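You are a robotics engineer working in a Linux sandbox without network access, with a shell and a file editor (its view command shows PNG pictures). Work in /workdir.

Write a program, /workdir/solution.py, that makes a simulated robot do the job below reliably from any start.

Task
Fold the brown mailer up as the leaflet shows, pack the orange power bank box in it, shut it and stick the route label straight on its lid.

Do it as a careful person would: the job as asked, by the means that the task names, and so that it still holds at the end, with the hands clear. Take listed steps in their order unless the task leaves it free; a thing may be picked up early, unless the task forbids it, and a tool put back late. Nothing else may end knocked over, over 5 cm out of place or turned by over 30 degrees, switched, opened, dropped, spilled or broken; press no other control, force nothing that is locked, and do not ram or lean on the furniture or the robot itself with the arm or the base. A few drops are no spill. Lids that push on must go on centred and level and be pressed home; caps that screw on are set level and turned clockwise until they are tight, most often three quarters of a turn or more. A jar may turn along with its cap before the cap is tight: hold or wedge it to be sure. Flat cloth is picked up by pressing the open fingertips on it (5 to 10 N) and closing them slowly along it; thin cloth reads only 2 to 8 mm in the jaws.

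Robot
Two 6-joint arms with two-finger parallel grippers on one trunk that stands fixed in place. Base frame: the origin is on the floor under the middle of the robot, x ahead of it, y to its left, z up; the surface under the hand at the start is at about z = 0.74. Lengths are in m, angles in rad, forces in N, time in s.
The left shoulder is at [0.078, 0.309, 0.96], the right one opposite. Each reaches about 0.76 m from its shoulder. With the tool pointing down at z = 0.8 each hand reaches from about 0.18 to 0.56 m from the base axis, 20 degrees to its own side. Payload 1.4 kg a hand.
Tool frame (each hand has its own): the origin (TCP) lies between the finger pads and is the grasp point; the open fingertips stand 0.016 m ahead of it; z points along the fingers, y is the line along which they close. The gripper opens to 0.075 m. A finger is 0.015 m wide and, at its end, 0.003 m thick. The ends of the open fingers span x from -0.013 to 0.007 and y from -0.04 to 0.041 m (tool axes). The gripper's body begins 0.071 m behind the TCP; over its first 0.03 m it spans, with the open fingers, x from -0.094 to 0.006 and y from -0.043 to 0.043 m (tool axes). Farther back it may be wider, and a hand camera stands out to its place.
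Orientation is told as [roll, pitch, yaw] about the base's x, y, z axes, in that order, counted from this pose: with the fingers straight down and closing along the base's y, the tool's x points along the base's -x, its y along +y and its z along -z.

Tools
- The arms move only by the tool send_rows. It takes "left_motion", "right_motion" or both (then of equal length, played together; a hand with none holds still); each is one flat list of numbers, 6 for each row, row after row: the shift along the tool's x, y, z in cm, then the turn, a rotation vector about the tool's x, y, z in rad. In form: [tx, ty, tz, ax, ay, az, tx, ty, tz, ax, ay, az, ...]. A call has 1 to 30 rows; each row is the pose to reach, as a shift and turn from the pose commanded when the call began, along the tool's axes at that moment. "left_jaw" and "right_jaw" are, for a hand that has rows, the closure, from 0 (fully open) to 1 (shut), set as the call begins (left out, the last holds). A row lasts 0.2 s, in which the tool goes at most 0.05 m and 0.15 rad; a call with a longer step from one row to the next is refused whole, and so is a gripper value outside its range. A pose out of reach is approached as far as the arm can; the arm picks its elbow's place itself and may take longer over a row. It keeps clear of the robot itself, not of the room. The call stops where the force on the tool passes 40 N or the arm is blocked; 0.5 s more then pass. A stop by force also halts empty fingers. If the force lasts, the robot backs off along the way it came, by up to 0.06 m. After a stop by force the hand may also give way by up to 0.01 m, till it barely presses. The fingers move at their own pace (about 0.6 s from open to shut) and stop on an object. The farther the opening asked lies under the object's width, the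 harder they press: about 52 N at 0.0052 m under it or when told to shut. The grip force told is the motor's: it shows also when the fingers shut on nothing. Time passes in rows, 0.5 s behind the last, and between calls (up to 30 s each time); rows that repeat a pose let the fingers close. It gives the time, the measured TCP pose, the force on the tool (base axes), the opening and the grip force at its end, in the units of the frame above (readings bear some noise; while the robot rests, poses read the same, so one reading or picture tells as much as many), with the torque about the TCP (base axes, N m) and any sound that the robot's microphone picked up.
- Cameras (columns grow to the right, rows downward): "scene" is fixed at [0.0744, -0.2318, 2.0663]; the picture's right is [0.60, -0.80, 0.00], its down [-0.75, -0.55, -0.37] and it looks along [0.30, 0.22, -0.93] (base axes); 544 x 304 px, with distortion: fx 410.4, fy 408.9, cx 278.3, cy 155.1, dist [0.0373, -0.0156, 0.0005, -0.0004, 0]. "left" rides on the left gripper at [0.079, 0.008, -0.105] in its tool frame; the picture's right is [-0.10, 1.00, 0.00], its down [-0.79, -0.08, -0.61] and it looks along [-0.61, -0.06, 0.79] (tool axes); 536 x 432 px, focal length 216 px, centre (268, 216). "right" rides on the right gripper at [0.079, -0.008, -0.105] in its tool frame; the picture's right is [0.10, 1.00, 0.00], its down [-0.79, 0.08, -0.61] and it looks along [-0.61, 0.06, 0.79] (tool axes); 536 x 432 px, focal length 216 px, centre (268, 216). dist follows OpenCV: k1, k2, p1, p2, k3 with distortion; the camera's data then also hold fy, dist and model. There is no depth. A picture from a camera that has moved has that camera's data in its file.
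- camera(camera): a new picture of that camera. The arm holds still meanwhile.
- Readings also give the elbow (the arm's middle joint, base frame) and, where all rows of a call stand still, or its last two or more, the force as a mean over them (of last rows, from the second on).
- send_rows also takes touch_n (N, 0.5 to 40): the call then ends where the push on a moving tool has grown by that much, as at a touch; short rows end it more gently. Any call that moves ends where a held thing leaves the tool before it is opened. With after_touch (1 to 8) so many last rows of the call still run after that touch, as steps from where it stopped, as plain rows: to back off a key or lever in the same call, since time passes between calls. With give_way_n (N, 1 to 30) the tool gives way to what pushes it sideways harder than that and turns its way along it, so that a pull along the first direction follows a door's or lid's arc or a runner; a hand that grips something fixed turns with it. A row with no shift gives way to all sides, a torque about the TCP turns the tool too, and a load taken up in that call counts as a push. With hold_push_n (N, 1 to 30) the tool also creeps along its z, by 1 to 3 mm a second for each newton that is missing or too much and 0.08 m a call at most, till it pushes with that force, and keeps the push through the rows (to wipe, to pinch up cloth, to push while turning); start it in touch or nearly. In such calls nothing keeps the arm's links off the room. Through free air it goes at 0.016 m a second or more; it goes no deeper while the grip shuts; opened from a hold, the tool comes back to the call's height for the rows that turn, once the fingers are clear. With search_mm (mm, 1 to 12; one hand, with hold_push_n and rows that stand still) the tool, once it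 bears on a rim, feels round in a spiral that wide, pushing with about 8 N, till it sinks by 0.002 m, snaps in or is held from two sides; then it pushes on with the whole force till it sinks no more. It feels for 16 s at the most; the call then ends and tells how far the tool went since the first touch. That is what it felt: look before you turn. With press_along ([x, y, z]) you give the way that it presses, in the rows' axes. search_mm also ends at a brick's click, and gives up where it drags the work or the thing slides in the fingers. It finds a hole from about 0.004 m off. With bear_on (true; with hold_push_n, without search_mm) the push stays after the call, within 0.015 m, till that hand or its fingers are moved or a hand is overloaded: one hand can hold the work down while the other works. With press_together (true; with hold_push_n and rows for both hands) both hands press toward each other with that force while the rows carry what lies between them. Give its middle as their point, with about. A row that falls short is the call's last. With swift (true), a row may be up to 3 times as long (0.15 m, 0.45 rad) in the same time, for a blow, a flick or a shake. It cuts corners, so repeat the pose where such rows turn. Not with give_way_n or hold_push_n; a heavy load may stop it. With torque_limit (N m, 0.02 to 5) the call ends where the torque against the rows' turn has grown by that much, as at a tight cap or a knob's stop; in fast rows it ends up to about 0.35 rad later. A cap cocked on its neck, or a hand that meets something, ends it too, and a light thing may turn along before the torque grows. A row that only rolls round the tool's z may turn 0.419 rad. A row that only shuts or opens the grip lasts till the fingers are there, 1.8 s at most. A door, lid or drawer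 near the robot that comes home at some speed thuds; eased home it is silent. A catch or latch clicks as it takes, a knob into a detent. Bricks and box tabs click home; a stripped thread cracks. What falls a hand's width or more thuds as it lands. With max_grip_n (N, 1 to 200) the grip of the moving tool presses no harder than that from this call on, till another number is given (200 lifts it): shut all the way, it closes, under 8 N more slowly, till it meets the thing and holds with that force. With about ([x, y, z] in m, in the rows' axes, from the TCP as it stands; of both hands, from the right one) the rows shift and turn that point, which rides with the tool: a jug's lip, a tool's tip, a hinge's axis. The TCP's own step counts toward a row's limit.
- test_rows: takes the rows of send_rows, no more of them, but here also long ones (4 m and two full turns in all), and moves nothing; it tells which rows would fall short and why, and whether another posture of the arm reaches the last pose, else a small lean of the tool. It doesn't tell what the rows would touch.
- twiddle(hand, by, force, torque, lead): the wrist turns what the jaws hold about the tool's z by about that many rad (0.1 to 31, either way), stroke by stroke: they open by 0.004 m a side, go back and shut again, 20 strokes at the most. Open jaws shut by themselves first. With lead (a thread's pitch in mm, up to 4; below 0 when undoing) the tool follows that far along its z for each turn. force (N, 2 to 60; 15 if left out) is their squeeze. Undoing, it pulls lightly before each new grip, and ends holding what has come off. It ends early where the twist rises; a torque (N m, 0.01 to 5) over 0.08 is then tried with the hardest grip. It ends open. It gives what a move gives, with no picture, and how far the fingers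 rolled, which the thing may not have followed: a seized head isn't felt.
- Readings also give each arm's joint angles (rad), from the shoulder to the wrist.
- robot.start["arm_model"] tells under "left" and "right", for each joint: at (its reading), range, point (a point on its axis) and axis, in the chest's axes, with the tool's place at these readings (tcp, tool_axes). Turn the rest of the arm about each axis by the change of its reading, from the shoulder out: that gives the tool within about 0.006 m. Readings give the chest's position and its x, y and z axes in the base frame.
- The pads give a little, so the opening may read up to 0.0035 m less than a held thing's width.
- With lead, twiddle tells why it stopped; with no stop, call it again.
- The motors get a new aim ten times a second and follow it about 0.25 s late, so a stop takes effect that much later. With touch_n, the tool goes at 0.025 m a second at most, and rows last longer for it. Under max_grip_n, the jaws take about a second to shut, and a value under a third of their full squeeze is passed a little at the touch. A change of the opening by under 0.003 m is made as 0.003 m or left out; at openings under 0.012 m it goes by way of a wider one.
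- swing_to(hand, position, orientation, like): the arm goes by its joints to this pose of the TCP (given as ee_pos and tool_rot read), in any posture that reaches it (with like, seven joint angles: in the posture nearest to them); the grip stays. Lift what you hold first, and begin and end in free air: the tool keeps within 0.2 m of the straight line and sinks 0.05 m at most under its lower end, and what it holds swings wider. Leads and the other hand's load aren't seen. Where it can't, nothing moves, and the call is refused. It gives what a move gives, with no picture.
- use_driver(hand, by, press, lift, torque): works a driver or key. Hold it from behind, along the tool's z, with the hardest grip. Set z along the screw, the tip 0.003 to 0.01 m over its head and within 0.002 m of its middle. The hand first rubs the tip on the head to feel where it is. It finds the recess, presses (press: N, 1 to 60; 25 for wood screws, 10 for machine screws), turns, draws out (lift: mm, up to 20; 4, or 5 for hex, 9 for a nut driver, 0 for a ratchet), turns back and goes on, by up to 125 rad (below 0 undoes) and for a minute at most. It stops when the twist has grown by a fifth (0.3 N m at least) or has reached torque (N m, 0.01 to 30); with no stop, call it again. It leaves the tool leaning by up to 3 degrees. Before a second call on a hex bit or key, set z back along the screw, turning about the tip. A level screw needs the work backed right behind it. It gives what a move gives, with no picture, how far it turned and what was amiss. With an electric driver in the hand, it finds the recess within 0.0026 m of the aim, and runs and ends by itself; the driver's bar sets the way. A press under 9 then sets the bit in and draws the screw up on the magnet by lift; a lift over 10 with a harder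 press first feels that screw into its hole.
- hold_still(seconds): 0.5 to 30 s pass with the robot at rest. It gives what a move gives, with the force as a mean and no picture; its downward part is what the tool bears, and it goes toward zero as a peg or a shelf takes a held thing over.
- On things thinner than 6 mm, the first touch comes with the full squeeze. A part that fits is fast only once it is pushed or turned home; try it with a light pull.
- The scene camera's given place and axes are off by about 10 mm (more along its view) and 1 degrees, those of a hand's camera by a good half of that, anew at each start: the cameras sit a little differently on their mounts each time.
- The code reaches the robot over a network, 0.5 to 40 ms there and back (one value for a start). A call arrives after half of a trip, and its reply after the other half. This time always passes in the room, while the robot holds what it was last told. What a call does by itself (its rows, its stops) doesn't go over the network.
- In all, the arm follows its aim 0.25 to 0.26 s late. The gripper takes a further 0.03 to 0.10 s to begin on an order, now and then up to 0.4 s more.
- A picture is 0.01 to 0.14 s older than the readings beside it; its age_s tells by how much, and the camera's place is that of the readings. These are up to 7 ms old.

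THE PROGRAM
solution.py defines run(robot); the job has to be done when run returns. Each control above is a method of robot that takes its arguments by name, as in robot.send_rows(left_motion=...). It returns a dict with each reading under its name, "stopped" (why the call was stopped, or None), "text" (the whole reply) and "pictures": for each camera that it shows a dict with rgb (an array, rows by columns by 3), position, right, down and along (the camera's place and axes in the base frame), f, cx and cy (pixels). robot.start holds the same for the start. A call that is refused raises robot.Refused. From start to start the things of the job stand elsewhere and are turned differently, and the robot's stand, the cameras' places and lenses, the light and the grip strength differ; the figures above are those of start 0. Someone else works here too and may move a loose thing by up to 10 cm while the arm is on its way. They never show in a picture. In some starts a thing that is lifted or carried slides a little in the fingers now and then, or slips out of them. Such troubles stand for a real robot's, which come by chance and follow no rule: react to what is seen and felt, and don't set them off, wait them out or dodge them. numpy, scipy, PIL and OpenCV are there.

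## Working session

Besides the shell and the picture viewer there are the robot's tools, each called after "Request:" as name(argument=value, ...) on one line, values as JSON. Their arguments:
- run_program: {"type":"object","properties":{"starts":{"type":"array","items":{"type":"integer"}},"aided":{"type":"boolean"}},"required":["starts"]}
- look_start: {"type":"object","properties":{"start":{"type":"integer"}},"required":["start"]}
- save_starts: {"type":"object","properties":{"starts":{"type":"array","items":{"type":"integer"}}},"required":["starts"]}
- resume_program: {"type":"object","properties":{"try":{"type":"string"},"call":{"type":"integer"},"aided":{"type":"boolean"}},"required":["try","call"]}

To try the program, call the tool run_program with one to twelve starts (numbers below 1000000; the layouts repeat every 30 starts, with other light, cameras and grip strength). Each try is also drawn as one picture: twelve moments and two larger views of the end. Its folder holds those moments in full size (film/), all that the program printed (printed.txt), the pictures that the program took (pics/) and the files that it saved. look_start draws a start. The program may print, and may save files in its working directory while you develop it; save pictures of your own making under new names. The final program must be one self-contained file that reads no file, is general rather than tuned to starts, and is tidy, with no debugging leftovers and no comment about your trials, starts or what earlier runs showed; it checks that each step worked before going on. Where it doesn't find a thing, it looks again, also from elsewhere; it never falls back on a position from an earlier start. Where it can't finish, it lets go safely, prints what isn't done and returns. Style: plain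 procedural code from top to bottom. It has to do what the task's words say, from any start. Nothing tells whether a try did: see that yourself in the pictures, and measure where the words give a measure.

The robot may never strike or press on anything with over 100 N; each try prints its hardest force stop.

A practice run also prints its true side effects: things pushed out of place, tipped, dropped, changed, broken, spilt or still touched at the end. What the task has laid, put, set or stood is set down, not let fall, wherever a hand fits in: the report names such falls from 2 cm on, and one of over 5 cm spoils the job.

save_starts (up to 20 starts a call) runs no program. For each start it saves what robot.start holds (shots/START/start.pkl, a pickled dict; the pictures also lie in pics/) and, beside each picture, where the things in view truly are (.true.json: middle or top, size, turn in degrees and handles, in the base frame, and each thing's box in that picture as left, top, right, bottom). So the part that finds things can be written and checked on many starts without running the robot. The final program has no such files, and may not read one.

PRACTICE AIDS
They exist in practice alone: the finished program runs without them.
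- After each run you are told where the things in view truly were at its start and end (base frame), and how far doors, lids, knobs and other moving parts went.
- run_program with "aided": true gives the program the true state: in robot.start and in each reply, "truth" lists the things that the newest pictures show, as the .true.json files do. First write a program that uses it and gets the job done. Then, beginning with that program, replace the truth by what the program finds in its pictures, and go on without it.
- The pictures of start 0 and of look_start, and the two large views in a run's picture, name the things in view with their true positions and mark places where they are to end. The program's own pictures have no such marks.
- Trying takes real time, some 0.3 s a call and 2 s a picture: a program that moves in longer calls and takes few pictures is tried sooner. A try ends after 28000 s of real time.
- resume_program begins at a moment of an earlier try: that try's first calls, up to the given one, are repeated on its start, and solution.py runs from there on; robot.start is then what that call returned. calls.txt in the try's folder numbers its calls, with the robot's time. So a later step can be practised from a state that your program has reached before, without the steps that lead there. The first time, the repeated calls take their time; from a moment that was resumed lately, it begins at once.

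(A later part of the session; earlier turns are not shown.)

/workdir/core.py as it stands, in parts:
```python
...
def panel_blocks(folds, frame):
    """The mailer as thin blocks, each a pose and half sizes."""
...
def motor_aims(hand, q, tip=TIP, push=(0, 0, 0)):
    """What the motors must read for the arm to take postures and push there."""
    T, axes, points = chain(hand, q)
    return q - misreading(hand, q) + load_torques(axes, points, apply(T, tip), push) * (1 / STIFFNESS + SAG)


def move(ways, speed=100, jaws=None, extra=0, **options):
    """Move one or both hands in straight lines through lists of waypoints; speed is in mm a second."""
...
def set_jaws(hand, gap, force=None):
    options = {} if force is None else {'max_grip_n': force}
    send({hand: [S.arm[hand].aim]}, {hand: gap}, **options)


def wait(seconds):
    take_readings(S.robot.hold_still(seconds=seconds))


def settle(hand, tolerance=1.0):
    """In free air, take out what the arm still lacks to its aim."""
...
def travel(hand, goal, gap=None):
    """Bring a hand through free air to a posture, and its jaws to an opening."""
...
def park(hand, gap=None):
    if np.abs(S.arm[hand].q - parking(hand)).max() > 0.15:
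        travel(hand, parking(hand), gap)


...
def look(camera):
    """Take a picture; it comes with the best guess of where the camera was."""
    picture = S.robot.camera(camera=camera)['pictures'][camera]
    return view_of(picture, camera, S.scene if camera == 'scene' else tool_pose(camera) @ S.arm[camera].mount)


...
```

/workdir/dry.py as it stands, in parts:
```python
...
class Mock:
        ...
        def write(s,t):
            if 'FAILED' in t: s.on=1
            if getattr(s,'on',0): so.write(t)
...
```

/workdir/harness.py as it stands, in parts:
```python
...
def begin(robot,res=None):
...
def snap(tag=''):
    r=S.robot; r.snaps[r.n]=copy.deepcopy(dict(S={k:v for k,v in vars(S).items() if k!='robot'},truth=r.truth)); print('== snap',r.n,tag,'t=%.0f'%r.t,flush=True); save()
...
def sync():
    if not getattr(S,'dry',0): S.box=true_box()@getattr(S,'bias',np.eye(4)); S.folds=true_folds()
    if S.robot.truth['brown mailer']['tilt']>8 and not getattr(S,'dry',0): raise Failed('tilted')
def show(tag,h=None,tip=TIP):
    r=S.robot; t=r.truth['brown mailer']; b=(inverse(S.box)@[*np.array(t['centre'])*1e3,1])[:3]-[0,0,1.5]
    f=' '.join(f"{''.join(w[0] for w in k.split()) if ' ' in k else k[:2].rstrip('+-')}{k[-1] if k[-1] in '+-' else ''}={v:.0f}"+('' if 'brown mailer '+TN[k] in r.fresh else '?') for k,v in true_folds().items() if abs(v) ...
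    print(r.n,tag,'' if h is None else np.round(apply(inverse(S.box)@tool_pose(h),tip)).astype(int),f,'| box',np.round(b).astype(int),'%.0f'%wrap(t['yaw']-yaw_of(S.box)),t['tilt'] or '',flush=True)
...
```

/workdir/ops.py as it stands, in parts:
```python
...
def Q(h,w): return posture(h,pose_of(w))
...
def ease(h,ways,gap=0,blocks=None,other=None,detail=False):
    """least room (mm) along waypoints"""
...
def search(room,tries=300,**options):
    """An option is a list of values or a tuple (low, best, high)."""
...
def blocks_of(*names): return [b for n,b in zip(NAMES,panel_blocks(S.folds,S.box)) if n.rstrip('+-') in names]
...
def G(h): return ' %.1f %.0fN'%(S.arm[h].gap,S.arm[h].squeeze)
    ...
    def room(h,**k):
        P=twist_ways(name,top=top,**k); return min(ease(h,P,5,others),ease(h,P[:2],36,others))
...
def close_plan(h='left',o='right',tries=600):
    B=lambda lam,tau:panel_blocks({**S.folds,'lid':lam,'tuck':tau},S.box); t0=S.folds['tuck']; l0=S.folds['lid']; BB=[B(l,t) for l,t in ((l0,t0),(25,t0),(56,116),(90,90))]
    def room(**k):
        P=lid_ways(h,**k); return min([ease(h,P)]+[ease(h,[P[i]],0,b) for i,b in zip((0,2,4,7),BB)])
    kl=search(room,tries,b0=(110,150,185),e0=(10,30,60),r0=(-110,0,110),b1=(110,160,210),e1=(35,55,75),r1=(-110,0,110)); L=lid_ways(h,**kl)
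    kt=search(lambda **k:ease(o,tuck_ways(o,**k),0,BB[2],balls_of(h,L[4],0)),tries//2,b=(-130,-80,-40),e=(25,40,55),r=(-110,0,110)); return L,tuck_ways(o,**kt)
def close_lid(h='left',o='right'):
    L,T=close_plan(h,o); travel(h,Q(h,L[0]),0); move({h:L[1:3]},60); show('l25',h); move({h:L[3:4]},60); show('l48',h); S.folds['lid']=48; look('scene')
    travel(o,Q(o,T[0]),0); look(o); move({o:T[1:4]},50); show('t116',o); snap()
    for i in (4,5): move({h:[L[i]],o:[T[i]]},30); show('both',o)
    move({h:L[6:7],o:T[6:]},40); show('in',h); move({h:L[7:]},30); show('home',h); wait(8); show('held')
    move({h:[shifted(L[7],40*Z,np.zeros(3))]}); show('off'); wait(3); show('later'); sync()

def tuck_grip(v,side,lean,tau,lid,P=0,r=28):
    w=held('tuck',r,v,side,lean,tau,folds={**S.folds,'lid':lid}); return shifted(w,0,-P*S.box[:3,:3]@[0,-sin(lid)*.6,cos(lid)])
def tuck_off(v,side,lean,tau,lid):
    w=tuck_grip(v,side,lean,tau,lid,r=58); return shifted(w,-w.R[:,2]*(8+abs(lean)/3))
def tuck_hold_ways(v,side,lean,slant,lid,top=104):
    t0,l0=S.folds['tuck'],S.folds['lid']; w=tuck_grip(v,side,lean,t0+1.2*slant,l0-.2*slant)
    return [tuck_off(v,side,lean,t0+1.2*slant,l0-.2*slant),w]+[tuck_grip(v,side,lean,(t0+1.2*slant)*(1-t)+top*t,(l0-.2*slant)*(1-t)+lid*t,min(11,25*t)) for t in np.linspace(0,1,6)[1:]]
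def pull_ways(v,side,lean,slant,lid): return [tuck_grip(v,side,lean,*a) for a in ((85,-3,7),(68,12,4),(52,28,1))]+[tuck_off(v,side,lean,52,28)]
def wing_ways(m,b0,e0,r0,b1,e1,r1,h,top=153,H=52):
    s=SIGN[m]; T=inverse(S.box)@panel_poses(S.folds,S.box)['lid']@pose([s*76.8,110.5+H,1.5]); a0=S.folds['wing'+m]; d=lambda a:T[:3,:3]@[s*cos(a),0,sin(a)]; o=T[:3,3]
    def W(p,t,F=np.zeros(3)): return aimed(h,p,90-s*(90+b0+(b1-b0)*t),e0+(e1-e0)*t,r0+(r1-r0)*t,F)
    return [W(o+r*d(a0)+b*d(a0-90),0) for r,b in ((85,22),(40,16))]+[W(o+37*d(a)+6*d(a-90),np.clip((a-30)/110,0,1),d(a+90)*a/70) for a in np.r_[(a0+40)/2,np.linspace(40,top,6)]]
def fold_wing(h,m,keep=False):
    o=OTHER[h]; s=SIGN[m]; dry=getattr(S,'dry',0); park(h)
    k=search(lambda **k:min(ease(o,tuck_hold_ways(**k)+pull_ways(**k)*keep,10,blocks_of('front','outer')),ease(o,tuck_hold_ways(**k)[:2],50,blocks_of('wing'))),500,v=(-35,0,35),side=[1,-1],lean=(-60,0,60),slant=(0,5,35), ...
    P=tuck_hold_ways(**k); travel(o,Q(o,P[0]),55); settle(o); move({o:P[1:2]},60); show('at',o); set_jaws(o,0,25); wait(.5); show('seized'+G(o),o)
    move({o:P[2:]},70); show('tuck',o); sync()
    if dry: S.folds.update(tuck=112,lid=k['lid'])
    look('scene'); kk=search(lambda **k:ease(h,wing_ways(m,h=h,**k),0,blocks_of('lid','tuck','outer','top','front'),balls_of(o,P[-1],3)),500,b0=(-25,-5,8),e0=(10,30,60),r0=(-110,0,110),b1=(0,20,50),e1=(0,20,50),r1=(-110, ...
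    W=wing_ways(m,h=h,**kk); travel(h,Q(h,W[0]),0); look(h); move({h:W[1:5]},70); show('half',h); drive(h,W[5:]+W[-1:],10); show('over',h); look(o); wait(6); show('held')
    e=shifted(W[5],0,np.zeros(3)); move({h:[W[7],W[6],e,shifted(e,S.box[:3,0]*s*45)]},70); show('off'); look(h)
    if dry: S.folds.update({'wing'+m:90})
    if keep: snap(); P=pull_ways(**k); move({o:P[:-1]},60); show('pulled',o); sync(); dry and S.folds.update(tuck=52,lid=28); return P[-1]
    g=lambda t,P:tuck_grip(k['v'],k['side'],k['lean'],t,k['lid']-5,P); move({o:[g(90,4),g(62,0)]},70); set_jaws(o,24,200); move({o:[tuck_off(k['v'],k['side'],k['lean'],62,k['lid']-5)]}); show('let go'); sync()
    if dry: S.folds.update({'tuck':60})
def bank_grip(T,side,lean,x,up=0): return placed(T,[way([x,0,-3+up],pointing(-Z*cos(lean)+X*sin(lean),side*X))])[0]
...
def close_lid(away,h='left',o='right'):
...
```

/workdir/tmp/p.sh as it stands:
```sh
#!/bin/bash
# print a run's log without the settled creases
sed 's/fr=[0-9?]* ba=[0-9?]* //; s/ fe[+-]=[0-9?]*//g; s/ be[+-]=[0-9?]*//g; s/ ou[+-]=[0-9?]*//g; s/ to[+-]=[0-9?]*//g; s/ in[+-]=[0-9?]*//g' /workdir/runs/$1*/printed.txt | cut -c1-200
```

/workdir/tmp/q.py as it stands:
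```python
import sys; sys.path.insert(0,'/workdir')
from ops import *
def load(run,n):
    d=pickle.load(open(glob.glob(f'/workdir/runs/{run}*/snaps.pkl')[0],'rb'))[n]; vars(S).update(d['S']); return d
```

Request:
resume_program(try="066_start22", call=326, aided=true)

```text
start 22: the program ran to its end; ended at 772 s after 58 calls; force stops 0; side effects: post box flap is still touched; picture: runs/068_start22/film.png
truly, at the start (base frame, m): brown mailer middle [0.358, -0.009, 0.741], turned -56.0 degrees; orange power bank box middle [0.404, 0.321, 0.755], turned 10.0 degrees; brown mailer inside top [0.361, -0.006, 0.743], turned -56.0 degrees; route label middle [0.483, -0.341, 0.815], turned -88.0 degrees; brown mailer left wall top middle [0.274, 0.117, 0.741], turned to -0.0 degrees (shut 90.0, open 0.0); brown mailer left outer wall middle [0.293, 0.09, 0.741], turned to -0.0 degrees (shut 90.0, open 0.0); brown mailer left back ear middle [0.365, 0.125, 0.741], turned to 0.0 degrees (shut 90.0, open 0.0); brown mailer left inner wall middle [0.257, 0.144, 0.741], turned to -0.0 degrees (shut 90.0, open 0.0); brown mailer left front ear middle [0.232, 0.037, 0.741], turned to -0.0 degrees (shut 90.0, open 0.0); brown mailer left lid wing middle [0.437, 0.162, 0.741], turned to 0.0 degrees (shut 90.0, open 0.0); brown mailer back wall middle [0.426, 0.036, 0.741], turned to -0.0 degrees (shut 90.0, open 0.0); brown mailer front wall middle [0.291, -0.053, 0.741], turned to 0.0 degrees (shut 90.0, open 0.0); brown mailer lid middle [0.492, 0.08, 0.741], turned to -0.0 degrees (shut 90.0, open 0.0); brown mailer tuck flap middle [0.555, 0.122, 0.741], turned to -0.0 degrees (shut 90.0, open 0.0); brown mailer right back ear middle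 [0.484, -0.054, 0.741], turned to 0.0 degrees (shut 90.0, open 0.0); brown mailer right outer wall middle [0.423, -0.107, 0.741], turned to -0.0 degrees (shut 90.0, open 0.0)
truly, at the end (base frame, m): brown mailer middle [0.447, 0.1, 0.741], turned -93.0 degrees; orange power bank box middle [0.441, 0.102, 0.758], turned -94.0 degrees; brown mailer inside top [0.451, 0.1, 0.743], turned -93.0 degrees; route label middle [0.483, -0.341, 0.815], turned -88.0 degrees; brown mailer tuck flap middle [0.492, 0.098, 0.897], turned to 104.5 degrees (shut 90.0, open 0.0); brown mailer lid middle [0.508, 0.097, 0.849], turned to -11.7 degrees (shut 90.0, open 0.0); brown mailer right lid wing middle [0.483, 0.021, 0.854], turned to 88.7 degrees (shut 90.0, open 0.0); brown mailer left lid wing middle [0.516, 0.195, 0.849], turned to -9.0 degrees (shut 90.0, open 0.0); brown mailer back wall middle [0.498, 0.097, 0.771], turned to 90.2 degrees (shut 90.0, open 0.0); brown mailer left wall top middle [0.451, 0.185, 0.801], turned to 80.5 degrees (shut 90.0, open 0.0); brown mailer right wall top middle [0.442, 0.015, 0.801], turned to 80.8 degrees (shut 90.0, open 0.0); brown mailer left inner wall middle [0.451, 0.181, 0.773], turned to 98.7 degrees (shut 90.0, open 0.0); brown mailer front wall middle [0.395, 0.103, 0.771], turned to 89.5 degrees (shut 90.0, open 0.0); brown mailer left outer wall middle [0.451, 0.188, 0.771], turned to 89.6 degrees (shut 90.0, open 0.0); brown mailer right inner wall middle [0.442, 0.019, 0.773], turned to 98.4 degrees (shut 90.0, open 0.0); brown mailer right outer wall middle [0.442, 0.012, 0.771], turned to 89.6 degrees (shut 90.0, open 0.0)
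truly, parts that move: brown mailer left wall top turns from 90 (shut) to 0 (open) degrees: -0 at the start, -0 to 80.9 on the way, 80.5 at the end; brown mailer left outer wall turns from 90 (shut) to 0 (open) degrees: -0 at the start, -0 to 90.3 on the way, 89.6 at the end; brown mailer left back ear turns from 90 (shut) to 0 (open) degrees: 0 at the start, 0 to 0 on the way, 0 at the end; brown mailer left inner wall turns from 90 (shut) to 0 (open) degrees: -0 at the start, -0 to 99.8 on the way, 98.7 at the end; brown mailer left front ear turns from 90 (shut) to 0 (open) degrees: -0 at the start, -0 to 89.5 on the way, 89.4 at the end; brown mailer left lid wing turns from 90 (shut) to 0 (open) degrees: 0 at the start, -20.6 to 0 on the way, -9 at the end; brown mailer back wall turns from 90 (shut) to 0 (open) degrees: -0 at the start, -0 to 91.1 on the way, 90.2 at the end; brown mailer front wall turns from 90 (shut) to 0 (open) degrees: 0 at the start, 0 to 89.6 on the way, 89.5 at the end
332 carried [-86  -7  21] fr=90 ba=89 li=-25 fe+=89? be+=89? ou+=90 to+=81 in+=98? fe-=90? be-=90? ou-=90 to-=81 in-=100 | box [-1 -4  0] -1 1
   chose {'side': -1, 'flip': 0, 'lean': 0, 'x': 0} 14
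bank gap 49.099999999999994 12.8
349 in [-1 -3 13] fr=89 ba=89 li=-25 fe+=89? be+=89? ou+=90 to+=81 in+=98? fe-=90? be-=90? ou-=90 to-=80 in-=99 | box [0 0 0] 0 
351 off  fr=89 ba=89 li=-25 fe+=89? be+=89? ou+=90 to+=81 in+=98? fe-=90? be-=90? ou-=90 to-=80 in-=99 | box [0 0 0] 0 
{'name': 'orange power bank box', 'centre': [0.421, 0.104, 0.758], 'size': [0.11, 0.05, 0.03], 'yaw': -93.0, 'tilt': 0, 'foot_top_z': [0.743, 0.773]}
== snap 351  t=685
   chose {'v': 22, 'side': -1, 'lean': -55, 'slant': 35, 'lid': -17} 13
356 at [-23 100 171] fr=89 ba=89 li=-25 fe+=89? be+=89? ou+=90 to+=81 in+=98? fe-=90? be-=90? ou-=90 to-=80 in-=99 | box [0 0 0] 0 
358 seized 2.3 25N [-22 101 168] fr=89 ba=89 li=-22 tu=28 fe+=89? be+=89? ou+=90 to+=81 in+=98? fe-=90? be-=90? ou-=90 to-=80 in-=99 | box [ 1 12  0] 0 
359 tuck [-21  47 160] fr=89 ba=91 tu=88 fe+=89? be+=89? ou+=90 to+=81 in+=98? fe-=90? be-=90? ou-=90 to-=80 in-=99 wi-=-21 | box [ 2 12  0] 0 
   chose {'b0': -3, 'e0': 31, 'r0': -45, 'b1': 20, 'e1': 17, 'r1': -106} 26
363 half [107  25 105] fr=89 ba=91 tu=87 fe+=89? be+=89? ou+=90 to+=81 in+=98? wi+=45 fe-=89 be-=90? ou-=90 to-=80 in-=99 wi-=-20 | box [-1  0  0] -1 
368 over [ 49  29 112] fr=89 ba=91 tu=87 fe+=89? be+=89? ou+=90 to+=81 in+=98? wi+=157 fe-=90 be-=90? ou-=90 to-=80 in-=99 wi-=-20 | box [-1  0  0] -1 
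370 held  fr=89 ba=91 tu=87 fe+=89? be+=89? ou+=90 to+=81 in+=98 wi+=155 fe-=90? be-=90? ou-=90 to-=80 in-=99 wi-=-20 | box [-1  0  0] -1 
371 off  fr=89? ba=91 tu=87 fe+=89? be+=89? ou+=90 to+=81 in+=98 wi+=89 fe-=90 be-=90? ou-=90 to-=80 in-=99 wi-=-20 | box [-1  0  0] -1 
375 let go  fr=89 ba=90 li=-10 tu=50 fe+=89? be+=89? ou+=90 to+=81 in+=98 wi+=89 fe-=90? be-=90? ou-=90 to-=80 in-=99 wi-=-9 | box [1 8 0] 0 
== snap 375  t=743
   chose {'v': 17, 'side': -1, 'lean': 55, 'slant': 3, 'lid': -12} 25
381 at [-17  47 175] fr=89 ba=90 li=-10 tu=50 fe+=89? be+=89? ou+=90 to+=81 in+=98 wi+=89 fe-=89? be-=90? ou-=90 to-=80 in-=99 wi-=-9 | box [0 0 0] 0 
383 seized 2.3 26N [-18  50 179] fr=90 ba=90 li=-9 tu=52 fe+=89? be+=89? ou+=90 to+=81 in+=98 wi+=89 fe-=89? be-=90? ou-=90 to-=80 in-=99 wi-=-9 | box [1 4 0] 0 
FAILED [('run', 8), ('fold_wing', 251), ('move', 410)] stopped in row 15 (right hand): the arm was blocked; the commanded pose is now the measured one
```

```bash
cd /workdir; tmp/p.sh 068 | head -36
```

```text
331 wall 8.8 33N [-86  -5  20] li=-25 | box [-2  0  0] 0 
332 carried [-86  -7  21] li=-25 | box [-1 -4  0] -1 1
   chose {'side': -1, 'flip': 0, 'lean': 0, 'x': 0} 14
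bank gap 49.099999999999994 12.8
349 in [-1 -3 13] li=-25 | box [0 0 0] 0 
351 off  li=-25 | box [0 0 0] 0 
{'name': 'orange power bank box', 'centre': [0.421, 0.104, 0.758], 'size': [0.11, 0.05, 0.03], 'yaw': -93.0, 'tilt': 0, 'foot_top_z': [0.743, 0.773]}
== snap 351  t=685
   chose {'v': 22, 'side': -1, 'lean': -55, 'slant': 35, 'lid': -17} 13
356 at [-23 100 171] li=-25 | box [0 0 0] 0 
358 seized 2.3 25N [-22 101 168] li=-22 tu=28 | box [ 1 12  0] 0 
359 tuck [-21  47 160] tu=88 wi-=-21 | box [ 2 12  0] 0 
   chose {'b0': -3, 'e0': 31, 'r0': -45, 'b1': 20, 'e1': 17, 'r1': -106} 26
363 half [107  25 105] tu=87 wi+=45 wi-=-20 | box [-1  0  0] -1 
368 over [ 49  29 112] tu=87 wi+=157 wi-=-20 | box [-1  0  0] -1 
370 held  tu=87 wi+=155 wi-=-20 | box [-1  0  0] -1 
371 off  tu=87 wi+=89 wi-=-20 | box [-1  0  0] -1 
375 let go  li=-10 tu=50 wi+=89 wi-=-9 | box [1 8 0] 0 
== snap 375  t=743
   chose {'v': 17, 'side': -1, 'lean': 55, 'slant': 3, 'lid': -12} 25
381 at [-17  47 175] li=-10 tu=50 wi+=89 wi-=-9 | box [0 0 0] 0 
383 seized 2.3 26N [-18  50 179] li=-9 tu=52 wi+=89 wi-=-9 | box [1 4 0] 0 
FAILED [('run', 8), ('fold_wing', 251), ('move', 410)] stopped in row 15 (right hand): the arm was blocked; the commanded pose is now the measured one
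```

```bash
cd /workdir
python - <<'E'
s=open('ops.py').read()
i=s.index('def tuck_hold_ways'); j=s.index('def wing_ways')
s=s[:i]+'''def tuck_hold_ways(v,side,lean,slant,lid,top):
    t0,l0=S.folds['tuck'],S.folds['lid']; a=(t0+1.2*slant,l0-.2*slant)
    return [tuck_off(v,side,lean,*a),tuck_grip(v,side,lean,*a)]+[tuck_grip(v,side,lean,(t0+slant)*(1-t)+top*t,l0*(1-t)+lid*t,min(6.5,25*t)) for t in np.linspace(0,1,6)]
def pull_ways(v,side,lean,**k): return [tuck_grip(v,side,lean,*a) for a in ((85,-3,6),(68,12,4),(52,28,1))]+[tuck_off(v,side,lean,52,28)]
'''+s[j:]
i=s.index("    k=search(lambda **k:min(ease(o,tuck_hold_ways(**k)+pull_ways"); j=s.index("    look('scene'); kk=")
s=s[:i]+'''    def room(**k):
        P=tuck_hold_ways(**k); B=[b for n,b in zip(NAMES,panel_blocks({**S.folds,'lid':k['lid']},S.box)) if n[:3] in ('lid','win')]
        return min(ease(o,P+pull_ways(**k)*keep,10,blocks_of('front','outer')),ease(o,P[:2],60,blocks_of('wing','lid')),ease(o,P[-1:],3,B))
    k=search(room,500,v=(-35,0,35),side=[1,-1],lean=(-60,0,60),slant=(0,5,38),lid=(-22,-16,-10),top=(104,108,112) if keep else (60,90,105))
    P=tuck_hold_ways(**k); travel(o,Q(o,P[0]),60); settle(o); move({o:P[1:2]},60); show('at',o); move({o:P[2:3]*4},30,{o:0},max_grip_n=25); wait(.5); show('seized'+G(o),o)
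    move({o:P[3:]},70); show('tuck',o); sync()
    if dry: S.folds.update(tuck=k['top'],lid=k['lid'])
'''+s[j:]
s=s.replace("k['lid']-5,P); move({o:[g(90,4),g(62,0)]},70); set_jaws(o,24,200); move({o:[tuck_off(k['v'],k['side'],k['lean'],62,k['lid']-5)]})","k['lid'],P); rest=.735*k['top']-18; move({o:[g(rest+20,4),g(rest,0)]},70); set_jaws(o,24,200); move({o:[tuck_off(k['v'],k['side'],k['lean'],rest,k['lid'])]})").replace("S.folds.update({'tuck':60})","S.folds.update({'tuck':rest})")
open('ops.py','w').write(s)
E
cat > solution.py <<'E'
import sys; sys.path.insert(0,'/workdir')
from ops import *
@guarded
def run(robot):
    begin(robot,('068_start22',351)); dry=getattr(S,'dry',0); sync()
    fold_wing('right','+'); snap(); away=fold_wing('left','-',True); snap()
    close_lid(away); park('left'); park('right'); look('scene'); snap()
    print(S.robot.truth.keys())
E
V=1 python dry.py 22 068 351 2>&1 | grep '!!\|FAIL\|dry\|chose\|Error'
```

```text
   chose {'v': 4, 'side': -1, 'lean': -16, 'slant': 35, 'lid': -16, 'top': 90} 25
   chose {'b0': -1, 'e0': 34, 'r0': -42, 'b1': 21, 'e1': 0, 'r1': 30} 25
   chose {'v': 26, 'side': -1, 'lean': 60, 'slant': 5, 'lid': -16, 'top': 108} 20
   chose {'b0': 4, 'e0': 32, 'r0': -94, 'b1': 18, 'e1': 13, 'r1': -110} 18
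   chose {'b0': 171, 'e0': 48, 'r0': 19, 'b1': 175, 'e1': 55, 'r1': -2} 20
   chose {'b': -56, 'e': 34, 'r': -6} 25
dry end t=115
```

Request:
resume_program(try="068_start22", call=351, aided=true)

```text
start 22: the program ran to its end; ended at 762 s after 33 calls; force stops 0; side effects: post box flap is still touched; picture: runs/069_start22/film.png
truly, at the start (base frame, m): brown mailer middle [0.358, -0.009, 0.741], turned -56.0 degrees; orange power bank box middle [0.404, 0.321, 0.755], turned 10.0 degrees; brown mailer inside top [0.361, -0.006, 0.743], turned -56.0 degrees; route label middle [0.483, -0.341, 0.815], turned -88.0 degrees; brown mailer left wall top middle [0.274, 0.117, 0.741], turned to -0.0 degrees (shut 90.0, open 0.0); brown mailer left outer wall middle [0.293, 0.09, 0.741], turned to -0.0 degrees (shut 90.0, open 0.0); brown mailer left back ear middle [0.365, 0.125, 0.741], turned to 0.0 degrees (shut 90.0, open 0.0); brown mailer left inner wall middle [0.257, 0.144, 0.741], turned to -0.0 degrees (shut 90.0, open 0.0); brown mailer left front ear middle [0.232, 0.037, 0.741], turned to -0.0 degrees (shut 90.0, open 0.0); brown mailer left lid wing middle [0.437, 0.162, 0.741], turned to 0.0 degrees (shut 90.0, open 0.0); brown mailer back wall middle [0.426, 0.036, 0.741], turned to -0.0 degrees (shut 90.0, open 0.0); brown mailer front wall middle [0.291, -0.053, 0.741], turned to 0.0 degrees (shut 90.0, open 0.0); brown mailer lid middle [0.492, 0.08, 0.741], turned to -0.0 degrees (shut 90.0, open 0.0); brown mailer tuck flap middle [0.555, 0.122, 0.741], turned to -0.0 degrees (shut 90.0, open 0.0); brown mailer right back ear middle [0.484, -0.054, 0.741], turned to 0.0 degrees (shut 90.0, open 0.0); brown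 mailer right outer wall middle [0.423, -0.107, 0.741], turned to -0.0 degrees (shut 90.0, open 0.0)
truly, at the end (base frame, m): brown mailer middle [0.434, 0.101, 0.741], turned -92.0 degrees; orange power bank box middle [0.427, 0.103, 0.758], turned -94.0 degrees; brown mailer inside top [0.438, 0.101, 0.743], turned -92.0 degrees; route label middle [0.483, -0.341, 0.815], turned -88.0 degrees; brown mailer tuck flap middle [0.486, 0.099, 0.896], turned to 107.3 degrees (shut 90.0, open 0.0); brown mailer lid middle [0.498, 0.098, 0.848], turned to -17.0 degrees (shut 90.0, open 0.0); brown mailer left lid wing middle [0.503, 0.197, 0.848], turned to -1.4 degrees (shut 90.0, open 0.0); brown mailer right lid wing middle [0.475, 0.023, 0.855], turned to 91.1 degrees (shut 90.0, open 0.0); brown mailer left wall top middle [0.437, 0.186, 0.801], turned to 80.5 degrees (shut 90.0, open 0.0); brown mailer back wall middle [0.485, 0.099, 0.771], turned to 90.8 degrees (shut 90.0, open 0.0); brown mailer left inner wall middle [0.437, 0.182, 0.773], turned to 98.7 degrees (shut 90.0, open 0.0); brown mailer right wall top middle [0.43, 0.016, 0.801], turned to 80.8 degrees (shut 90.0, open 0.0); brown mailer left outer wall middle [0.437, 0.189, 0.771], turned to 89.6 degrees (shut 90.0, open 0.0); brown mailer front wall middle [0.382, 0.103, 0.771], turned to 89.4 degrees (shut 90.0, open 0.0); brown mailer left front ear middle [0.408, 0.187, 0.77], turned to 89.5 degrees (shut 90.0, open 0.0); brown mailer right inner wall middle [0.43, 0.02, 0.773], turned to 98.4 degrees (shut 90.0, open 0.0)
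truly, parts that move: brown mailer left wall top turns from 90 (shut) to 0 (open) degrees: -0 at the start, -0 to 80.9 on the way, 80.5 at the end; brown mailer left outer wall turns from 90 (shut) to 0 (open) degrees: -0 at the start, -0 to 90.3 on the way, 89.6 at the end; brown mailer left back ear turns from 90 (shut) to 0 (open) degrees: 0 at the start, 0 to 0 on the way, 0 at the end; brown mailer left inner wall turns from 90 (shut) to 0 (open) degrees: -0 at the start, -0 to 99.8 on the way, 98.7 at the end; brown mailer left front ear turns from 90 (shut) to 0 (open) degrees: -0 at the start, -0 to 89.5 on the way, 89.5 at the end; brown mailer left lid wing turns from 90 (shut) to 0 (open) degrees: 0 at the start, -1.4 to 0 on the way, -1.4 at the end; brown mailer back wall turns from 90 (shut) to 0 (open) degrees: -0 at the start, -0 to 91 on the way, 90.8 at the end; brown mailer front wall turns from 90 (shut) to 0 (open) degrees: 0 at the start, 0 to 89.6 on the way, 89.4 at the end
   chose {'v': 4, 'side': -1, 'lean': -16, 'slant': 35, 'lid': -16, 'top': 90} 25
356 at [ -6 100 170] fr=89 ba=89 li=-25 fe+=89? be+=89? ou+=90 to+=81 in+=98? fe-=90? be-=90? ou-=90 to-=80 in-=99 | box [0 0 0] 0 
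358 seized 2.3 50N [ -4  91 174] fr=89 ba=90 li=-18 tu=25 fe+=89? be+=89? ou+=90 to+=81 in+=98? fe-=90? be-=90? ou-=90 to-=80 in-=99 | box [ 1 10  0] 0 
359 tuck [ -4  53 166] fr=89 ba=91 li=-8 tu=81 fe+=89? be+=89? ou+=90 to+=81 in+=98? fe-=90? be-=90? ou-=90 to-=80 in-=99 | box [1 9 0] 0 
   chose {'b0': -4, 'e0': 30, 'r0': -68, 'b1': 37, 'e1': 16, 'r1': 65} 25
363 half [107  30 103] fr=89 ba=91 li=-7 tu=81 fe+=89? be+=89? ou+=90 to+=81 in+=98? wi+=45 fe-=90? be-=90? ou-=90 to-=80 in-=99 | box [0 0 0] 0 
368 over [ 47  36 116] fr=89 ba=91 li=-7 tu=81 fe+=89? be+=89? ou+=90 to+=81 in+=98? wi+=156 fe-=90? be-=90? ou-=90 to-=80 in-=99 | box [0 0 0] 0 
370 held  fr=89 ba=91 li=-7 tu=81 fe+=89? be+=89? ou+=90 to+=81 in+=98 wi+=155 fe-=90? be-=90? ou-=90 to-=80 in-=99 | box [0 0 0] 0 
371 off  fr=89 ba=91 li=-7 tu=81 fe+=89? be+=89? ou+=90 to+=81 in+=98 wi+=91 fe-=90? be-=90? ou-=90 to-=80 in-=99 | box [0 0 0] 0 
375 let go  fr=89 ba=91 li=-16 tu=45 fe+=89? be+=89? ou+=90 to+=81 in+=98 wi+=91 fe-=90? be-=90? ou-=90 to-=80 in-=99 | box [1 0 0] 0 
== snap 375  t=738
   chose {'v': 35, 'side': -1, 'lean': 59, 'slant': 4, 'lid': -18, 'top': 108} 20
381 at [-33  60 175] fr=89 ba=91 li=-16 tu=45 fe+=89? be+=89? ou+=90? to+=81 in+=98 wi+=91 fe-=90 be-=90? ou-=90 to-=80 in-=99 | box [0 0 0] 0 
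383 seized 4.1 0N [-33  61 176] fr=89 ba=91 li=-15 tu=46 fe+=89? be+=89? ou+=90? to+=81 in+=98 wi+=91 fe-=90 be-=90? ou-=90 to-=80 in-=99 | box [0 0 0] 0 
FAILED [('run', 6), ('fold_wing', 254), ('move', 410)] stopped in row 16 (right hand): the arm was blocked; the commanded pose is now the measured one
```

```bash
cd /workdir; tmp/p.sh 069 | head -26
```

```text
   chose {'v': 4, 'side': -1, 'lean': -16, 'slant': 35, 'lid': -16, 'top': 90} 25
356 at [ -6 100 170] li=-25 | box [0 0 0] 0 
358 seized 2.3 50N [ -4  91 174] li=-18 tu=25 | box [ 1 10  0] 0 
359 tuck [ -4  53 166] li=-8 tu=81 | box [1 9 0] 0 
   chose {'b0': -4, 'e0': 30, 'r0': -68, 'b1': 37, 'e1': 16, 'r1': 65} 25
363 half [107  30 103] li=-7 tu=81 wi+=45 | box [0 0 0] 0 
368 over [ 47  36 116] li=-7 tu=81 wi+=156 | box [0 0 0] 0 
370 held  li=-7 tu=81 wi+=155 | box [0 0 0] 0 
371 off  li=-7 tu=81 wi+=91 | box [0 0 0] 0 
375 let go  li=-16 tu=45 wi+=91 | box [1 0 0] 0 
== snap 375  t=738
   chose {'v': 35, 'side': -1, 'lean': 59, 'slant': 4, 'lid': -18, 'top': 108} 20
381 at [-33  60 175] li=-16 tu=45 wi+=91 | box [0 0 0] 0 
383 seized 4.1 0N [-33  61 176] li=-15 tu=46 wi+=91 | box [0 0 0] 0 
FAILED [('run', 6), ('fold_wing', 254), ('move', 410)] stopped in row 16 (right hand): the arm was blocked; the commanded pose is now the measured one
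```

```bash
cd /workdir; tail -4 runs/069_start22/log.txt; grep -A14 '^#38[24]' runs/069_start22/texts.txt | cut -c1-400 | head -50; grep '^35[789]' runs/069_start22/log.txt; tail -2 runs/068_start22/log.txt
```

```text
381 send_rows r F[-7 -6  0] push[0 0 0] lag[  6  26 -29 -23  14  12]
382 send_rows r F[ 7  4 -1] push[0 0 0] lag[  8 -25   8 -16  16  13]
383 hold_still l F[ 0 -1  2] push[0 0 0] lag[-11  13   8  25  16 -25] | r F[ 5  3 -1] push[0 0 0] lag[  8 -25   8 -14  16  13]
384 send_rows r F[1 1 0] push[-1  0 -6] lag[ 16  69  20 160  -3  10]
#382 t: 756.6
left_ee_pos: [0.2314, 0.4691, 0.9856]
left_tool_rot: [-0.012, 0.024, 0.609]
left_contact_force: [0.9, -0.7, 1.7]
left_mean force: [0.4, -0.59, 1.65]
left_wrist_torque: [0.05, -0.14, 0.04]
left_finger_gap: 0.0245
left_finger_force: 0.0
left_joint angles: [-0.757, 0.07, 0.0, 1.737, 1.361, 1.562, -0.148]
left_elbow: [0.0879, 0.326, 1.2232]
right_ee_pos: [0.4976, 0.1151, 0.9115]
right_tool_rot: [-0.791, -0.815, 2.136]
right_contact_force: [6.8, 4.2, -0.7]
right_mean force: [5.4, 3.51, -0.61]
right_wrist_torque: [-0.09, 0.03, 0.09]
--
#384 t: 761.8
left_ee_pos: [0.2322, 0.4689, 0.9853]
left_tool_rot: [-0.014, 0.022, 0.609]
left_contact_force: [-0.3, -0.2, 0.3]
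left_wrist_torque: [0.0, 0.01, 0.01]
left_finger_gap: 0.0245
left_finger_force: 0.1
left_joint angles: [-0.756, 0.068, 0.0, 1.737, 1.36, 1.56, -0.147]
left_elbow: [0.0879, 0.326, 1.2232]
right_ee_pos: [0.4938, 0.1196, 0.8779]
right_tool_rot: [-1.525, -0.061, 2.526]
right_contact_force: [0.8, 0.9, -0.3]
right_wrist_torque: [-0.06, 0.16, -0.09]
right_finger_gap: 0.0023
right_finger_force: 27.1
357 send_rows l F[ 8 -1  1] push[0 0 0] lag[  5 -30   9  -9  15   8]
358 hold_still l F[9 0 2] push[0 0 0] lag[  4 -28   9 -18  15   5] | r F[ 1 -1 -2] push[0 0 0] lag[  0 -14   1   9 -12  15]
359 send_rows l F[ 2  1 10] push[-1  0 -6] lag[ 10  63  46 148  26 -47]
383 hold_still l F[ 1  1 -3] push[0 0 0] lag[ -7 -23  -6  14  18 -18] | r F[-6 -4  0] push[0 0 0] lag[ -7  23 -21 -13 -12 -14]
384 send_rows r F[ 1  2 -1] push[ -1   0 -11] lag[ 11  98  49 291   1  40]
```

```bash
cd /workdir; grep -A34 '^#384' runs/069_start22/texts.txt | tail -20 | cut -c1-300; grep -h -E '^(334|359) ' runs/067_start22/log.txt; cat runs/0[56]*/log.txt | python -c "
import sys,re,numpy as np
R=[]
for l in sys.stdin:
    for m in re.finditer(r'push\[([^\]]*)\] lag\[([^\]]*)\]',l):
        a=np.array(m[2].split(),int); R.append((abs(a).max(),l.split()[0],l.split()[1],m[1],a))
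seen=set()
for r in sorted(R,key=lambda r:-r[0]):
    if r[1] not in seen and len(seen)<14: seen.add(r[1]); print(r)
"; tail -3 runs/069_start22/calls.txt | cut -c1-1500
```

```text
left_tool_rot: [-0.014, 0.022, 0.609]
left_contact_force: [-0.3, -0.2, 0.3]
left_wrist_torque: [0.0, 0.01, 0.01]
left_finger_gap: 0.0245
left_finger_force: 0.1
left_joint angles: [-0.756, 0.068, 0.0, 1.737, 1.36, 1.56, -0.147]
left_elbow: [0.0879, 0.326, 1.2232]
right_ee_pos: [0.4938, 0.1196, 0.8779]
right_tool_rot: [-1.525, -0.061, 2.526]
right_contact_force: [0.8, 0.9, -0.3]
right_wrist_torque: [-0.06, 0.16, -0.09]
right_finger_gap: 0.0023
right_finger_force: 27.1
right_joint angles: [0.796, 0.958, 0.0, 1.916, -1.258, 1.41, -1.517]
right_elbow: [0.2251, -0.1311, 1.1121]
right joints allow a turn about the tool's z of: [3.491, -0.524]
chest position: [-0.0, -0.0001, 0.96]
chest axes: [[1.0, 0.0, 0.0], [0.0, 1.0, 0.0], [0.0, 0.0, 1.0]]
stops so far: 1
stopped in row 16 (right hand): the arm was blocked; the commanded pose is now the measured
334 send_rows l F[ 4  0 10] push[-3  0 -7] lag[  9  68  50 127 -44 -16]
359 send_rows r F[ 3 -2  9] push[-2  0 -7] lag[18 79 23 69  7  0]
(np.int64(896), '164', 'send_rows', '0 0 0', array([ 487,  896, -755,  361,  597, -772]))
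(np.int64(802), '172', 'send_rows', '0 0 0', array([-254,  333,  111, -263, -227,  802]))
(np.int64(455), '175', 'send_rows', '0 0 0', array([ -69,  196,    8, -109,   -5,  455]))
(np.int64(400), '171', 'send_rows', '0 0 0', array([-129,  159,   -8,  -57, -108,  400]))
(np.int64(395), '120', 'send_rows', '0 0 0', array([ 126,  310, -395,   51,  247, -204]))
(np.int64(386), '151', 'send_rows', '0 0 0', array([ 309,  129,  -83,  -89,  280, -386]))
(np.int64(291), '384', 'send_rows', ' -1   0 -11', array([ 11,  98,  49, 291,   1,  40]))
(np.int64(260), '163', 'send_rows', '0 0 0', array([ 114,  260, -136,  -25,  252,   61]))
(np.int64(245), '160', 'send_rows', '0 0 0', array([115, 242, -99, -38, 245,  65]))
(np.int64(210), '199', 'send_rows', ' 0 -1  1', array([  98,  -11,   22,   81, -210,   71]))
(np.int64(206), '226', 'send_rows', '  0   0 -15', array([  -2,  206,   98,  193, -139,   34]))
(np.int64(170), '370', 'hold_still', '-1  0 -6', array([  8,  60,  38, 170,  19, -41]))
(np.int64(156), '155', 'hold_still', '  0   0 -12', array([ -5,  97,  47, 156, 114, -54]))
(np.int64(155), '225', 'send_rows', '  0   0 -10', array([  -2,  145,   73,  155, -112,   34]))
382 756.6 s send_rows
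383 757.6 s hold_still
384 761.8 s send_rows
```

```bash
cd /workdir; for r in runs/06[3-9]*; do echo $r; awk '/^#/{n=$1} /^stopped|blocked/{print n, $0}' $r/texts.txt 2>/dev/null | cut -c1-140; done; grep -l '^226 send_rows' runs/0*/log.txt | xargs grep '^22[56] '; grep -l '^199 send_rows.*-210' runs/0*/log.txt; cd tmp; cat > e3.py <<'E'
from q import *
d=load('069_start22',375)
np.set_printoptions(precision=2)
k={'v': 35, 'side': -1, 'lean': 59, 'slant': 4, 'lid': -18, 'top': 108}
for w in tuck_hold_ways(**k): q=Q('right',w); print(np.round(w.p),q,motor_aims('right',q,TIP,w.push))
E
python e3.py
```

```text
runs/063_start22
runs/064_start22
runs/065_start22
runs/066_start22
runs/067_start22
runs/068_start22
#384 stopped in row 15 (right hand): the arm was blocked; the commanded pose is now the
runs/069_start22
#384 stopped in row 16 (right hand): the arm was blocked; the commanded pose is now the measured
runs/063_start22/log.txt:225 send_rows l F[-4 -1 17] push[ 0  0 -2] lag[-13  50  44 -24  12 -14]
runs/063_start22/log.txt:226 send_rows l F[-6 -2 19] push[ 0  0 -1] lag[-21  62  40 -21 -17 -20]
runs/064_start22/log.txt:225 send_rows l F[-9  5 36] push[  0   0 -10] lag[  -2  145   73  155 -112   34]
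runs/064_start22/log.txt:226 send_rows l F[-4  1  7] push[  0   0 -15] lag[  -2  206   98  193 -139   34]
runs/065_start22/log.txt:225 send_rows r F[ 5  4 -2] push[0 0 0] lag[ 12 -35  16 -38  31 -12]
runs/065_start22/log.txt:226 send_rows l F[ 5  7 -4] push[0 0 0] lag[ 16 -31  16 -34 -32  19]
runs/054_start22/log.txt
[471. 111. 956.] [ 0.68  0.51  1.68 -0.11  1.09 -0.91] [ 0.68  0.5   1.68 -0.05  1.12 -0.85]
[496. 134. 920.] [ 0.68  0.68  1.55 -0.15  1.09 -0.91] [ 0.69  0.68  1.55 -0.1   1.12 -0.85]
[495. 134. 920.] [ 0.68  0.68  1.55 -0.16  1.09 -0.91] [ 0.69  0.67  1.55 -0.1   1.13 -0.85]
[492. 134. 916.] [ 0.71  0.66  1.71 -0.39  1.18 -1.02] [ 0.73  0.69  1.74 -0.21  1.21 -0.95]
[489. 134. 912.] [ 0.74  0.68  1.83 -0.63  1.26 -1.15] [ 0.76  0.72  1.87 -0.4   1.27 -1.06]
[487. 134. 907.] [ 0.77  0.74  1.91 -0.87  1.31 -1.28] [ 0.78  0.78  1.95 -0.64  1.33 -1.2 ]
[486. 134. 901.] [ 0.78  0.83  1.94 -1.1   1.35 -1.43] [ 0.8   0.88  1.98 -0.87  1.36 -1.34]
[486. 134. 895.] [ 0.78  0.95  1.92 -1.31  1.36 -1.57] [ 0.8   1.    1.96 -1.08  1.37 -1.49]
```

```bash
cd /workdir; python - <<'E'
s=open('ops.py').read()
s=s.replace("min(6.5,25*t))","min(6.5,25*t,4.6/max(.3,sin(lid+(t0+slant)*(1-t)+top*t))))")
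s=s.replace("((85,-3,6),(68,12,4),(52,28,1))","((85,-3,4.5),(68,12,3.5),(52,28,1))")
s=s.replace("move({o:P[2:3]*4},30,{o:0},max_grip_n=25); wait(.5)","move({o:P[2:3]},30,{o:25}); set_jaws(o,0,25); wait(.5)")
open('ops.py','w').write(s)
E
cat > solution.py <<'E'
import sys; sys.path.insert(0,'/workdir')
from ops import *
@guarded
def run(robot):
    begin(robot,('069_start22',375)); dry=getattr(S,'dry',0); sync()
    away=fold_wing('left','-',True); snap()
    close_lid(away); park('left'); park('right'); look('scene'); snap()
    print(S.robot.truth.keys())
E
V=1 python dry.py 22 069 375 2>&1 | grep '!!\|FAIL\|dry\|chose\|Error'
```

```text
   chose {'v': 35, 'side': -1, 'lean': 59, 'slant': 4, 'lid': -18, 'top': 108} 20
   chose {'b0': -5, 'e0': 55, 'r0': 105, 'b1': 21, 'e1': 1, 'r1': -15} 11
   chose {'b0': 178, 'e0': 60, 'r0': 6, 'b1': 167, 'e1': 56, 'r1': 6} 23
   chose {'b': -61, 'e': 40, 'r': -14} 20
dry end t=82
```

Request:
resume_program(try="069_start22", call=375, aided=true)

```text
start 22: the program ran to its end; ended at 845 s after 45 calls; force stops 0; side effects: none; picture: runs/070_start22/film.png
truly, at the start (base frame, m): brown mailer middle [0.358, -0.009, 0.741], turned -56.0 degrees; orange power bank box middle [0.404, 0.321, 0.755], turned 10.0 degrees; brown mailer inside top [0.361, -0.006, 0.743], turned -56.0 degrees; route label middle [0.483, -0.341, 0.815], turned -88.0 degrees; brown mailer left wall top middle [0.274, 0.117, 0.741], turned to -0.0 degrees (shut 90.0, open 0.0); brown mailer left outer wall middle [0.293, 0.09, 0.741], turned to -0.0 degrees (shut 90.0, open 0.0); brown mailer left back ear middle [0.365, 0.125, 0.741], turned to 0.0 degrees (shut 90.0, open 0.0); brown mailer left inner wall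 middle [0.257, 0.144, 0.741], turned to -0.0 degrees (shut 90.0, open 0.0); brown mailer left front ear middle [0.232, 0.037, 0.741], turned to -0.0 degrees (shut 90.0, open 0.0); brown mailer left lid wing middle [0.437, 0.162, 0.741], turned to 0.0 degrees (shut 90.0, open 0.0); brown mailer back wall middle [0.426, 0.036, 0.741], turned to -0.0 degrees (shut 90.0, open 0.0); brown mailer front wall middle [0.291, -0.053, 0.741], turned to 0.0 degrees (shut 90.0, open 0.0); brown mailer lid middle [0.492, 0.08, 0.741], turned to -0.0 degrees (shut 90.0, open 0.0); brown mailer tuck flap middle [0.555, 0.122, 0.741], turned to -0.0 degrees (shut 90.0, open 0.0); brown mailer right back ear middle [0.484, -0.054, 0.741], turned to 0.0 degrees (shut 90.0, open 0.0); brown mailer right outer wall middle [0.423, -0.107, 0.741], turned to -0.0 degrees (shut 90.0, open 0.0)
truly, at the end (base frame, m): brown mailer middle [0.359, 0.1, 0.741], turned -74.0 degrees; orange power bank box middle [0.354, 0.101, 0.758], turned -76.0 degrees; brown mailer inside top [0.363, 0.101, 0.743], turned -74.0 degrees; route label middle [0.483, -0.341, 0.815], turned -88.0 degrees; brown mailer left lid wing middle [0.363, 0.181, 0.849], turned to 89.6 degrees (shut 90.0, open 0.0); brown mailer left wall top middle [0.336, 0.182, 0.801], turned to 80.5 degrees (shut 90.0, open 0.0); brown mailer left outer wall middle [0.335, 0.185, 0.771], turned to 89.6 degrees (shut 90.0, open 0.0); brown mailer left inner wall middle [0.337, 0.178, 0.773], turned to 98.7 degrees (shut 90.0, open 0.0); label feeder middle [0.529, -0.34, 0.777], turned -88.0 degrees; brown mailer tuck flap middle [0.378, 0.105, 0.91], turned to 63.8 degrees (shut 90.0, open 0.0); brown mailer lid middle [0.405, 0.113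, 0.85], turned to 2.8 degrees (shut 90.0, open 0.0)
truly, parts that move: brown mailer left wall top turns from 90 (shut) to 0 (open) degrees: -0 at the start, -0 to 80.5 on the way, 80.5 at the end; brown mailer left outer wall turns from 90 (shut) to 0 (open) degrees: -0 at the start, -0 to 89.6 on the way, 89.6 at the end; brown mailer left back ear turns from 90 (shut) to 0 (open) degrees: 0 at the start, 0 to 89.5 on the way, 89.5 at the end; brown mailer left inner wall turns from 90 (shut) to 0 (open) degrees: -0 at the start, -0 to 98.7 on the way, 98.7 at the end; brown mailer left front ear turns from 90 (shut) to 0 (open) degrees: -0 at the start, -0 to 89.5 on the way, 89.5 at the end; brown mailer left lid wing turns from 90 (shut) to 0 (open) degrees: 0 at the start, -1.4 to 154.7 on the way, 89.6 at the end; brown mailer back wall turns from 90 (shut) to 0 (open) degrees: -0 at the start, -0 to 91.3 on the way, 90.9 at the end; brown mailer front wall turns from 90 (shut) to 0 (open) degrees: 0 at the start, 0 to 89.5 on the way, 89.5 at the end
 in-=99 wi-=90 | box [ 2 -6  0] -1 
== snap 399  t=800
   chose {'b0': 180, 'e0': 57, 'r0': 4, 'b1': 166, 'e1': 54, 'r1': 19} 20
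402 behind [-32  33 121] fr=90 ba=91 li=21 tu=60 fe+=89? be+=90? ou+=90 to+=81 in+=98? wi+=91 fe-=90? be-=90? ou-=90 to-=80 in-=99 wi-=90 | box [ 1 -1  0] 0 
404 let go  fr=90 ba=91 li=9 tu=64 fe+=89? be+=90? ou+=90 to+=81 in+=98? wi+=91 fe-=90? be-=90? ou-=90 to-=80 in-=99 wi-=90 | box [  0 -11   0] 4 
405 l48 [-34   1 101] fr=90 ba=91 li=8 tu=64 fe+=89? be+=90? ou+=90 to+=81 in+=98? wi+=91 fe-=90? be-=90? ou-=90 to-=80 in-=99 wi-=90 | box [  0 -44   0] 12 
== snap 407  t=811
   chose {'b': -57, 'e': 40, 'r': -10} 26
410 t116 [ 36 -26  99] fr=90 ba=91 li=8 tu=64 fe+=89? be+=90? ou+=90 to+=81 in+=98 wi+=91 fe-=90? be-=90? ou-=90 to-=80 in-=99 wi-=90 | box [-1 -2  0] 0 
== snap 410  t=818
411 both [ 36 -25  91] fr=90 ba=91 li=7 tu=64 fe+=89? be+=90? ou+=90 to+=81 in+=98 wi+=91 fe-=90? be-=90? ou-=90 to-=80 in-=99 wi-=90 | box [-2 -6  0] 2 
412 both [ 34 -27  82] fr=90 ba=91 li=7 tu=64 fe+=89? be+=90? ou+=90 to+=81 in+=98 wi+=91 fe-=90? be-=90? ou-=90 to-=80 in-=99 wi-=90 | box [ -3 -10   0] 3 
413 in [-30  33  69] fr=90 ba=91 li=4 tu=64 fe+=89? be+=90? ou+=90 to+=81 in+=98 wi+=91 fe-=90? be-=90? ou-=90 to-=80 in-=99 wi-=90 | box [ -2 -20   0] 6 
414 home [-36  30  41] fr=90 ba=91 li=3 tu=64 fe+=89? be+=90? ou+=90 to+=81 in+=98 wi+=91 fe-=90? be-=90? ou-=90 to-=80 in-=99 wi-=90 | box [ -2 -24   0] 7 
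415 held  fr=90 ba=91 li=3 tu=64 fe+=89? be+=90? ou+=90 to+=81 in+=98 wi+=91 fe-=90? be-=90? ou-=90 to-=80 in-=99 wi-=90 | box [ -2 -24   0] 7 
416 off  fr=90 ba=91 li=3 tu=64 fe+=89? be+=90? ou+=90 to+=81 in+=98 wi+=91 fe-=90? be-=90? ou-=90 to-=80 in-=99 wi-=90 | box [ -2 -26   0] 7 
417 later  fr=90 ba=91 li=3 tu=64 fe+=89? be+=90? ou+=90 to+=81 in+=98 wi+=91 fe-=90? be-=90? ou-=90 to-=80 in-=99 wi-=90 | box [ -2 -26   0] 7 
== snap 420  t=845
dict_keys(['brown mailer', 'orange power bank box', 'brown mailer inside', 'route label', 'brown mailer left wall top', 'brown mailer left outer wall', 'brown mailer left back ear', 'brown mailer left inner wall', 'brown mailer left front ear', 'brown mailer left lid wing', 'brown mailer back wall', 'brown mailer front wall', 'brown mailer lid', 'brown mailer tuck flap', 'brown mailer right back ear', 'brown mailer right outer wall', 'label feeder', 'brown mailer right front ear', 'brown mailer right lid wing', 'mailer leaflet', 'brown mailer right wall top', 'brown mailer right inner wall'])
```

```bash
cd /workdir; tmp/p.sh 070 | head -16
```

```text
   chose {'v': 35, 'side': -1, 'lean': 59, 'slant': 4, 'lid': -18, 'top': 108} 20
380 at [-33  60 177] li=-16 tu=45 wi+=91 | box [0 0 0] 0 
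383 seized 2.3 27N [-33  61 177] li=-15 tu=48 wi+=91 | box [0 2 0] 0 
384 tuck [-33  54 158] li=-17 tu=107 wi+=91 | box [0 2 0] -1 
   chose {'b0': 4, 'e0': 30, 'r0': -93, 'b1': 21, 'e1': 1, 'r1': -10} 10
388 half [-101   36  113] li=-17 tu=108 wi+=91 wi-=56 | box [-1 -1  0] 0 
393 over [-46  46 118] li=-17 tu=108 wi+=91 wi-=154 | box [-1 -1  0] 0 
395 held  li=-17 tu=108 wi+=91 wi-=153 | box [-1 -1  0] 0 
397 off  li=-17 tu=108 wi+=91 wi-=90 | box [-1 -1  0] 0 
== snap 398  t=797
399 pulled [-31 -20 155] li=21 tu=60 wi+=91 wi-=90 | box [ 2 -6  0] -1 
== snap 399  t=800
   chose {'b0': 180, 'e0': 57, 'r0': 4, 'b1': 166, 'e1': 54, 'r1': 19} 20
402 behind [-32  33 121] li=21 tu=60 wi+=91 wi-=90 | box [ 1 -1  0] 0 
404 let go  li=9 tu=64 wi+=91 wi-=90 | box [  0 -11   0] 4 
405 l48 [-34   1 101] li=8 tu=64 wi+=91 wi-=90 | box [  0 -44   0] 12 
```

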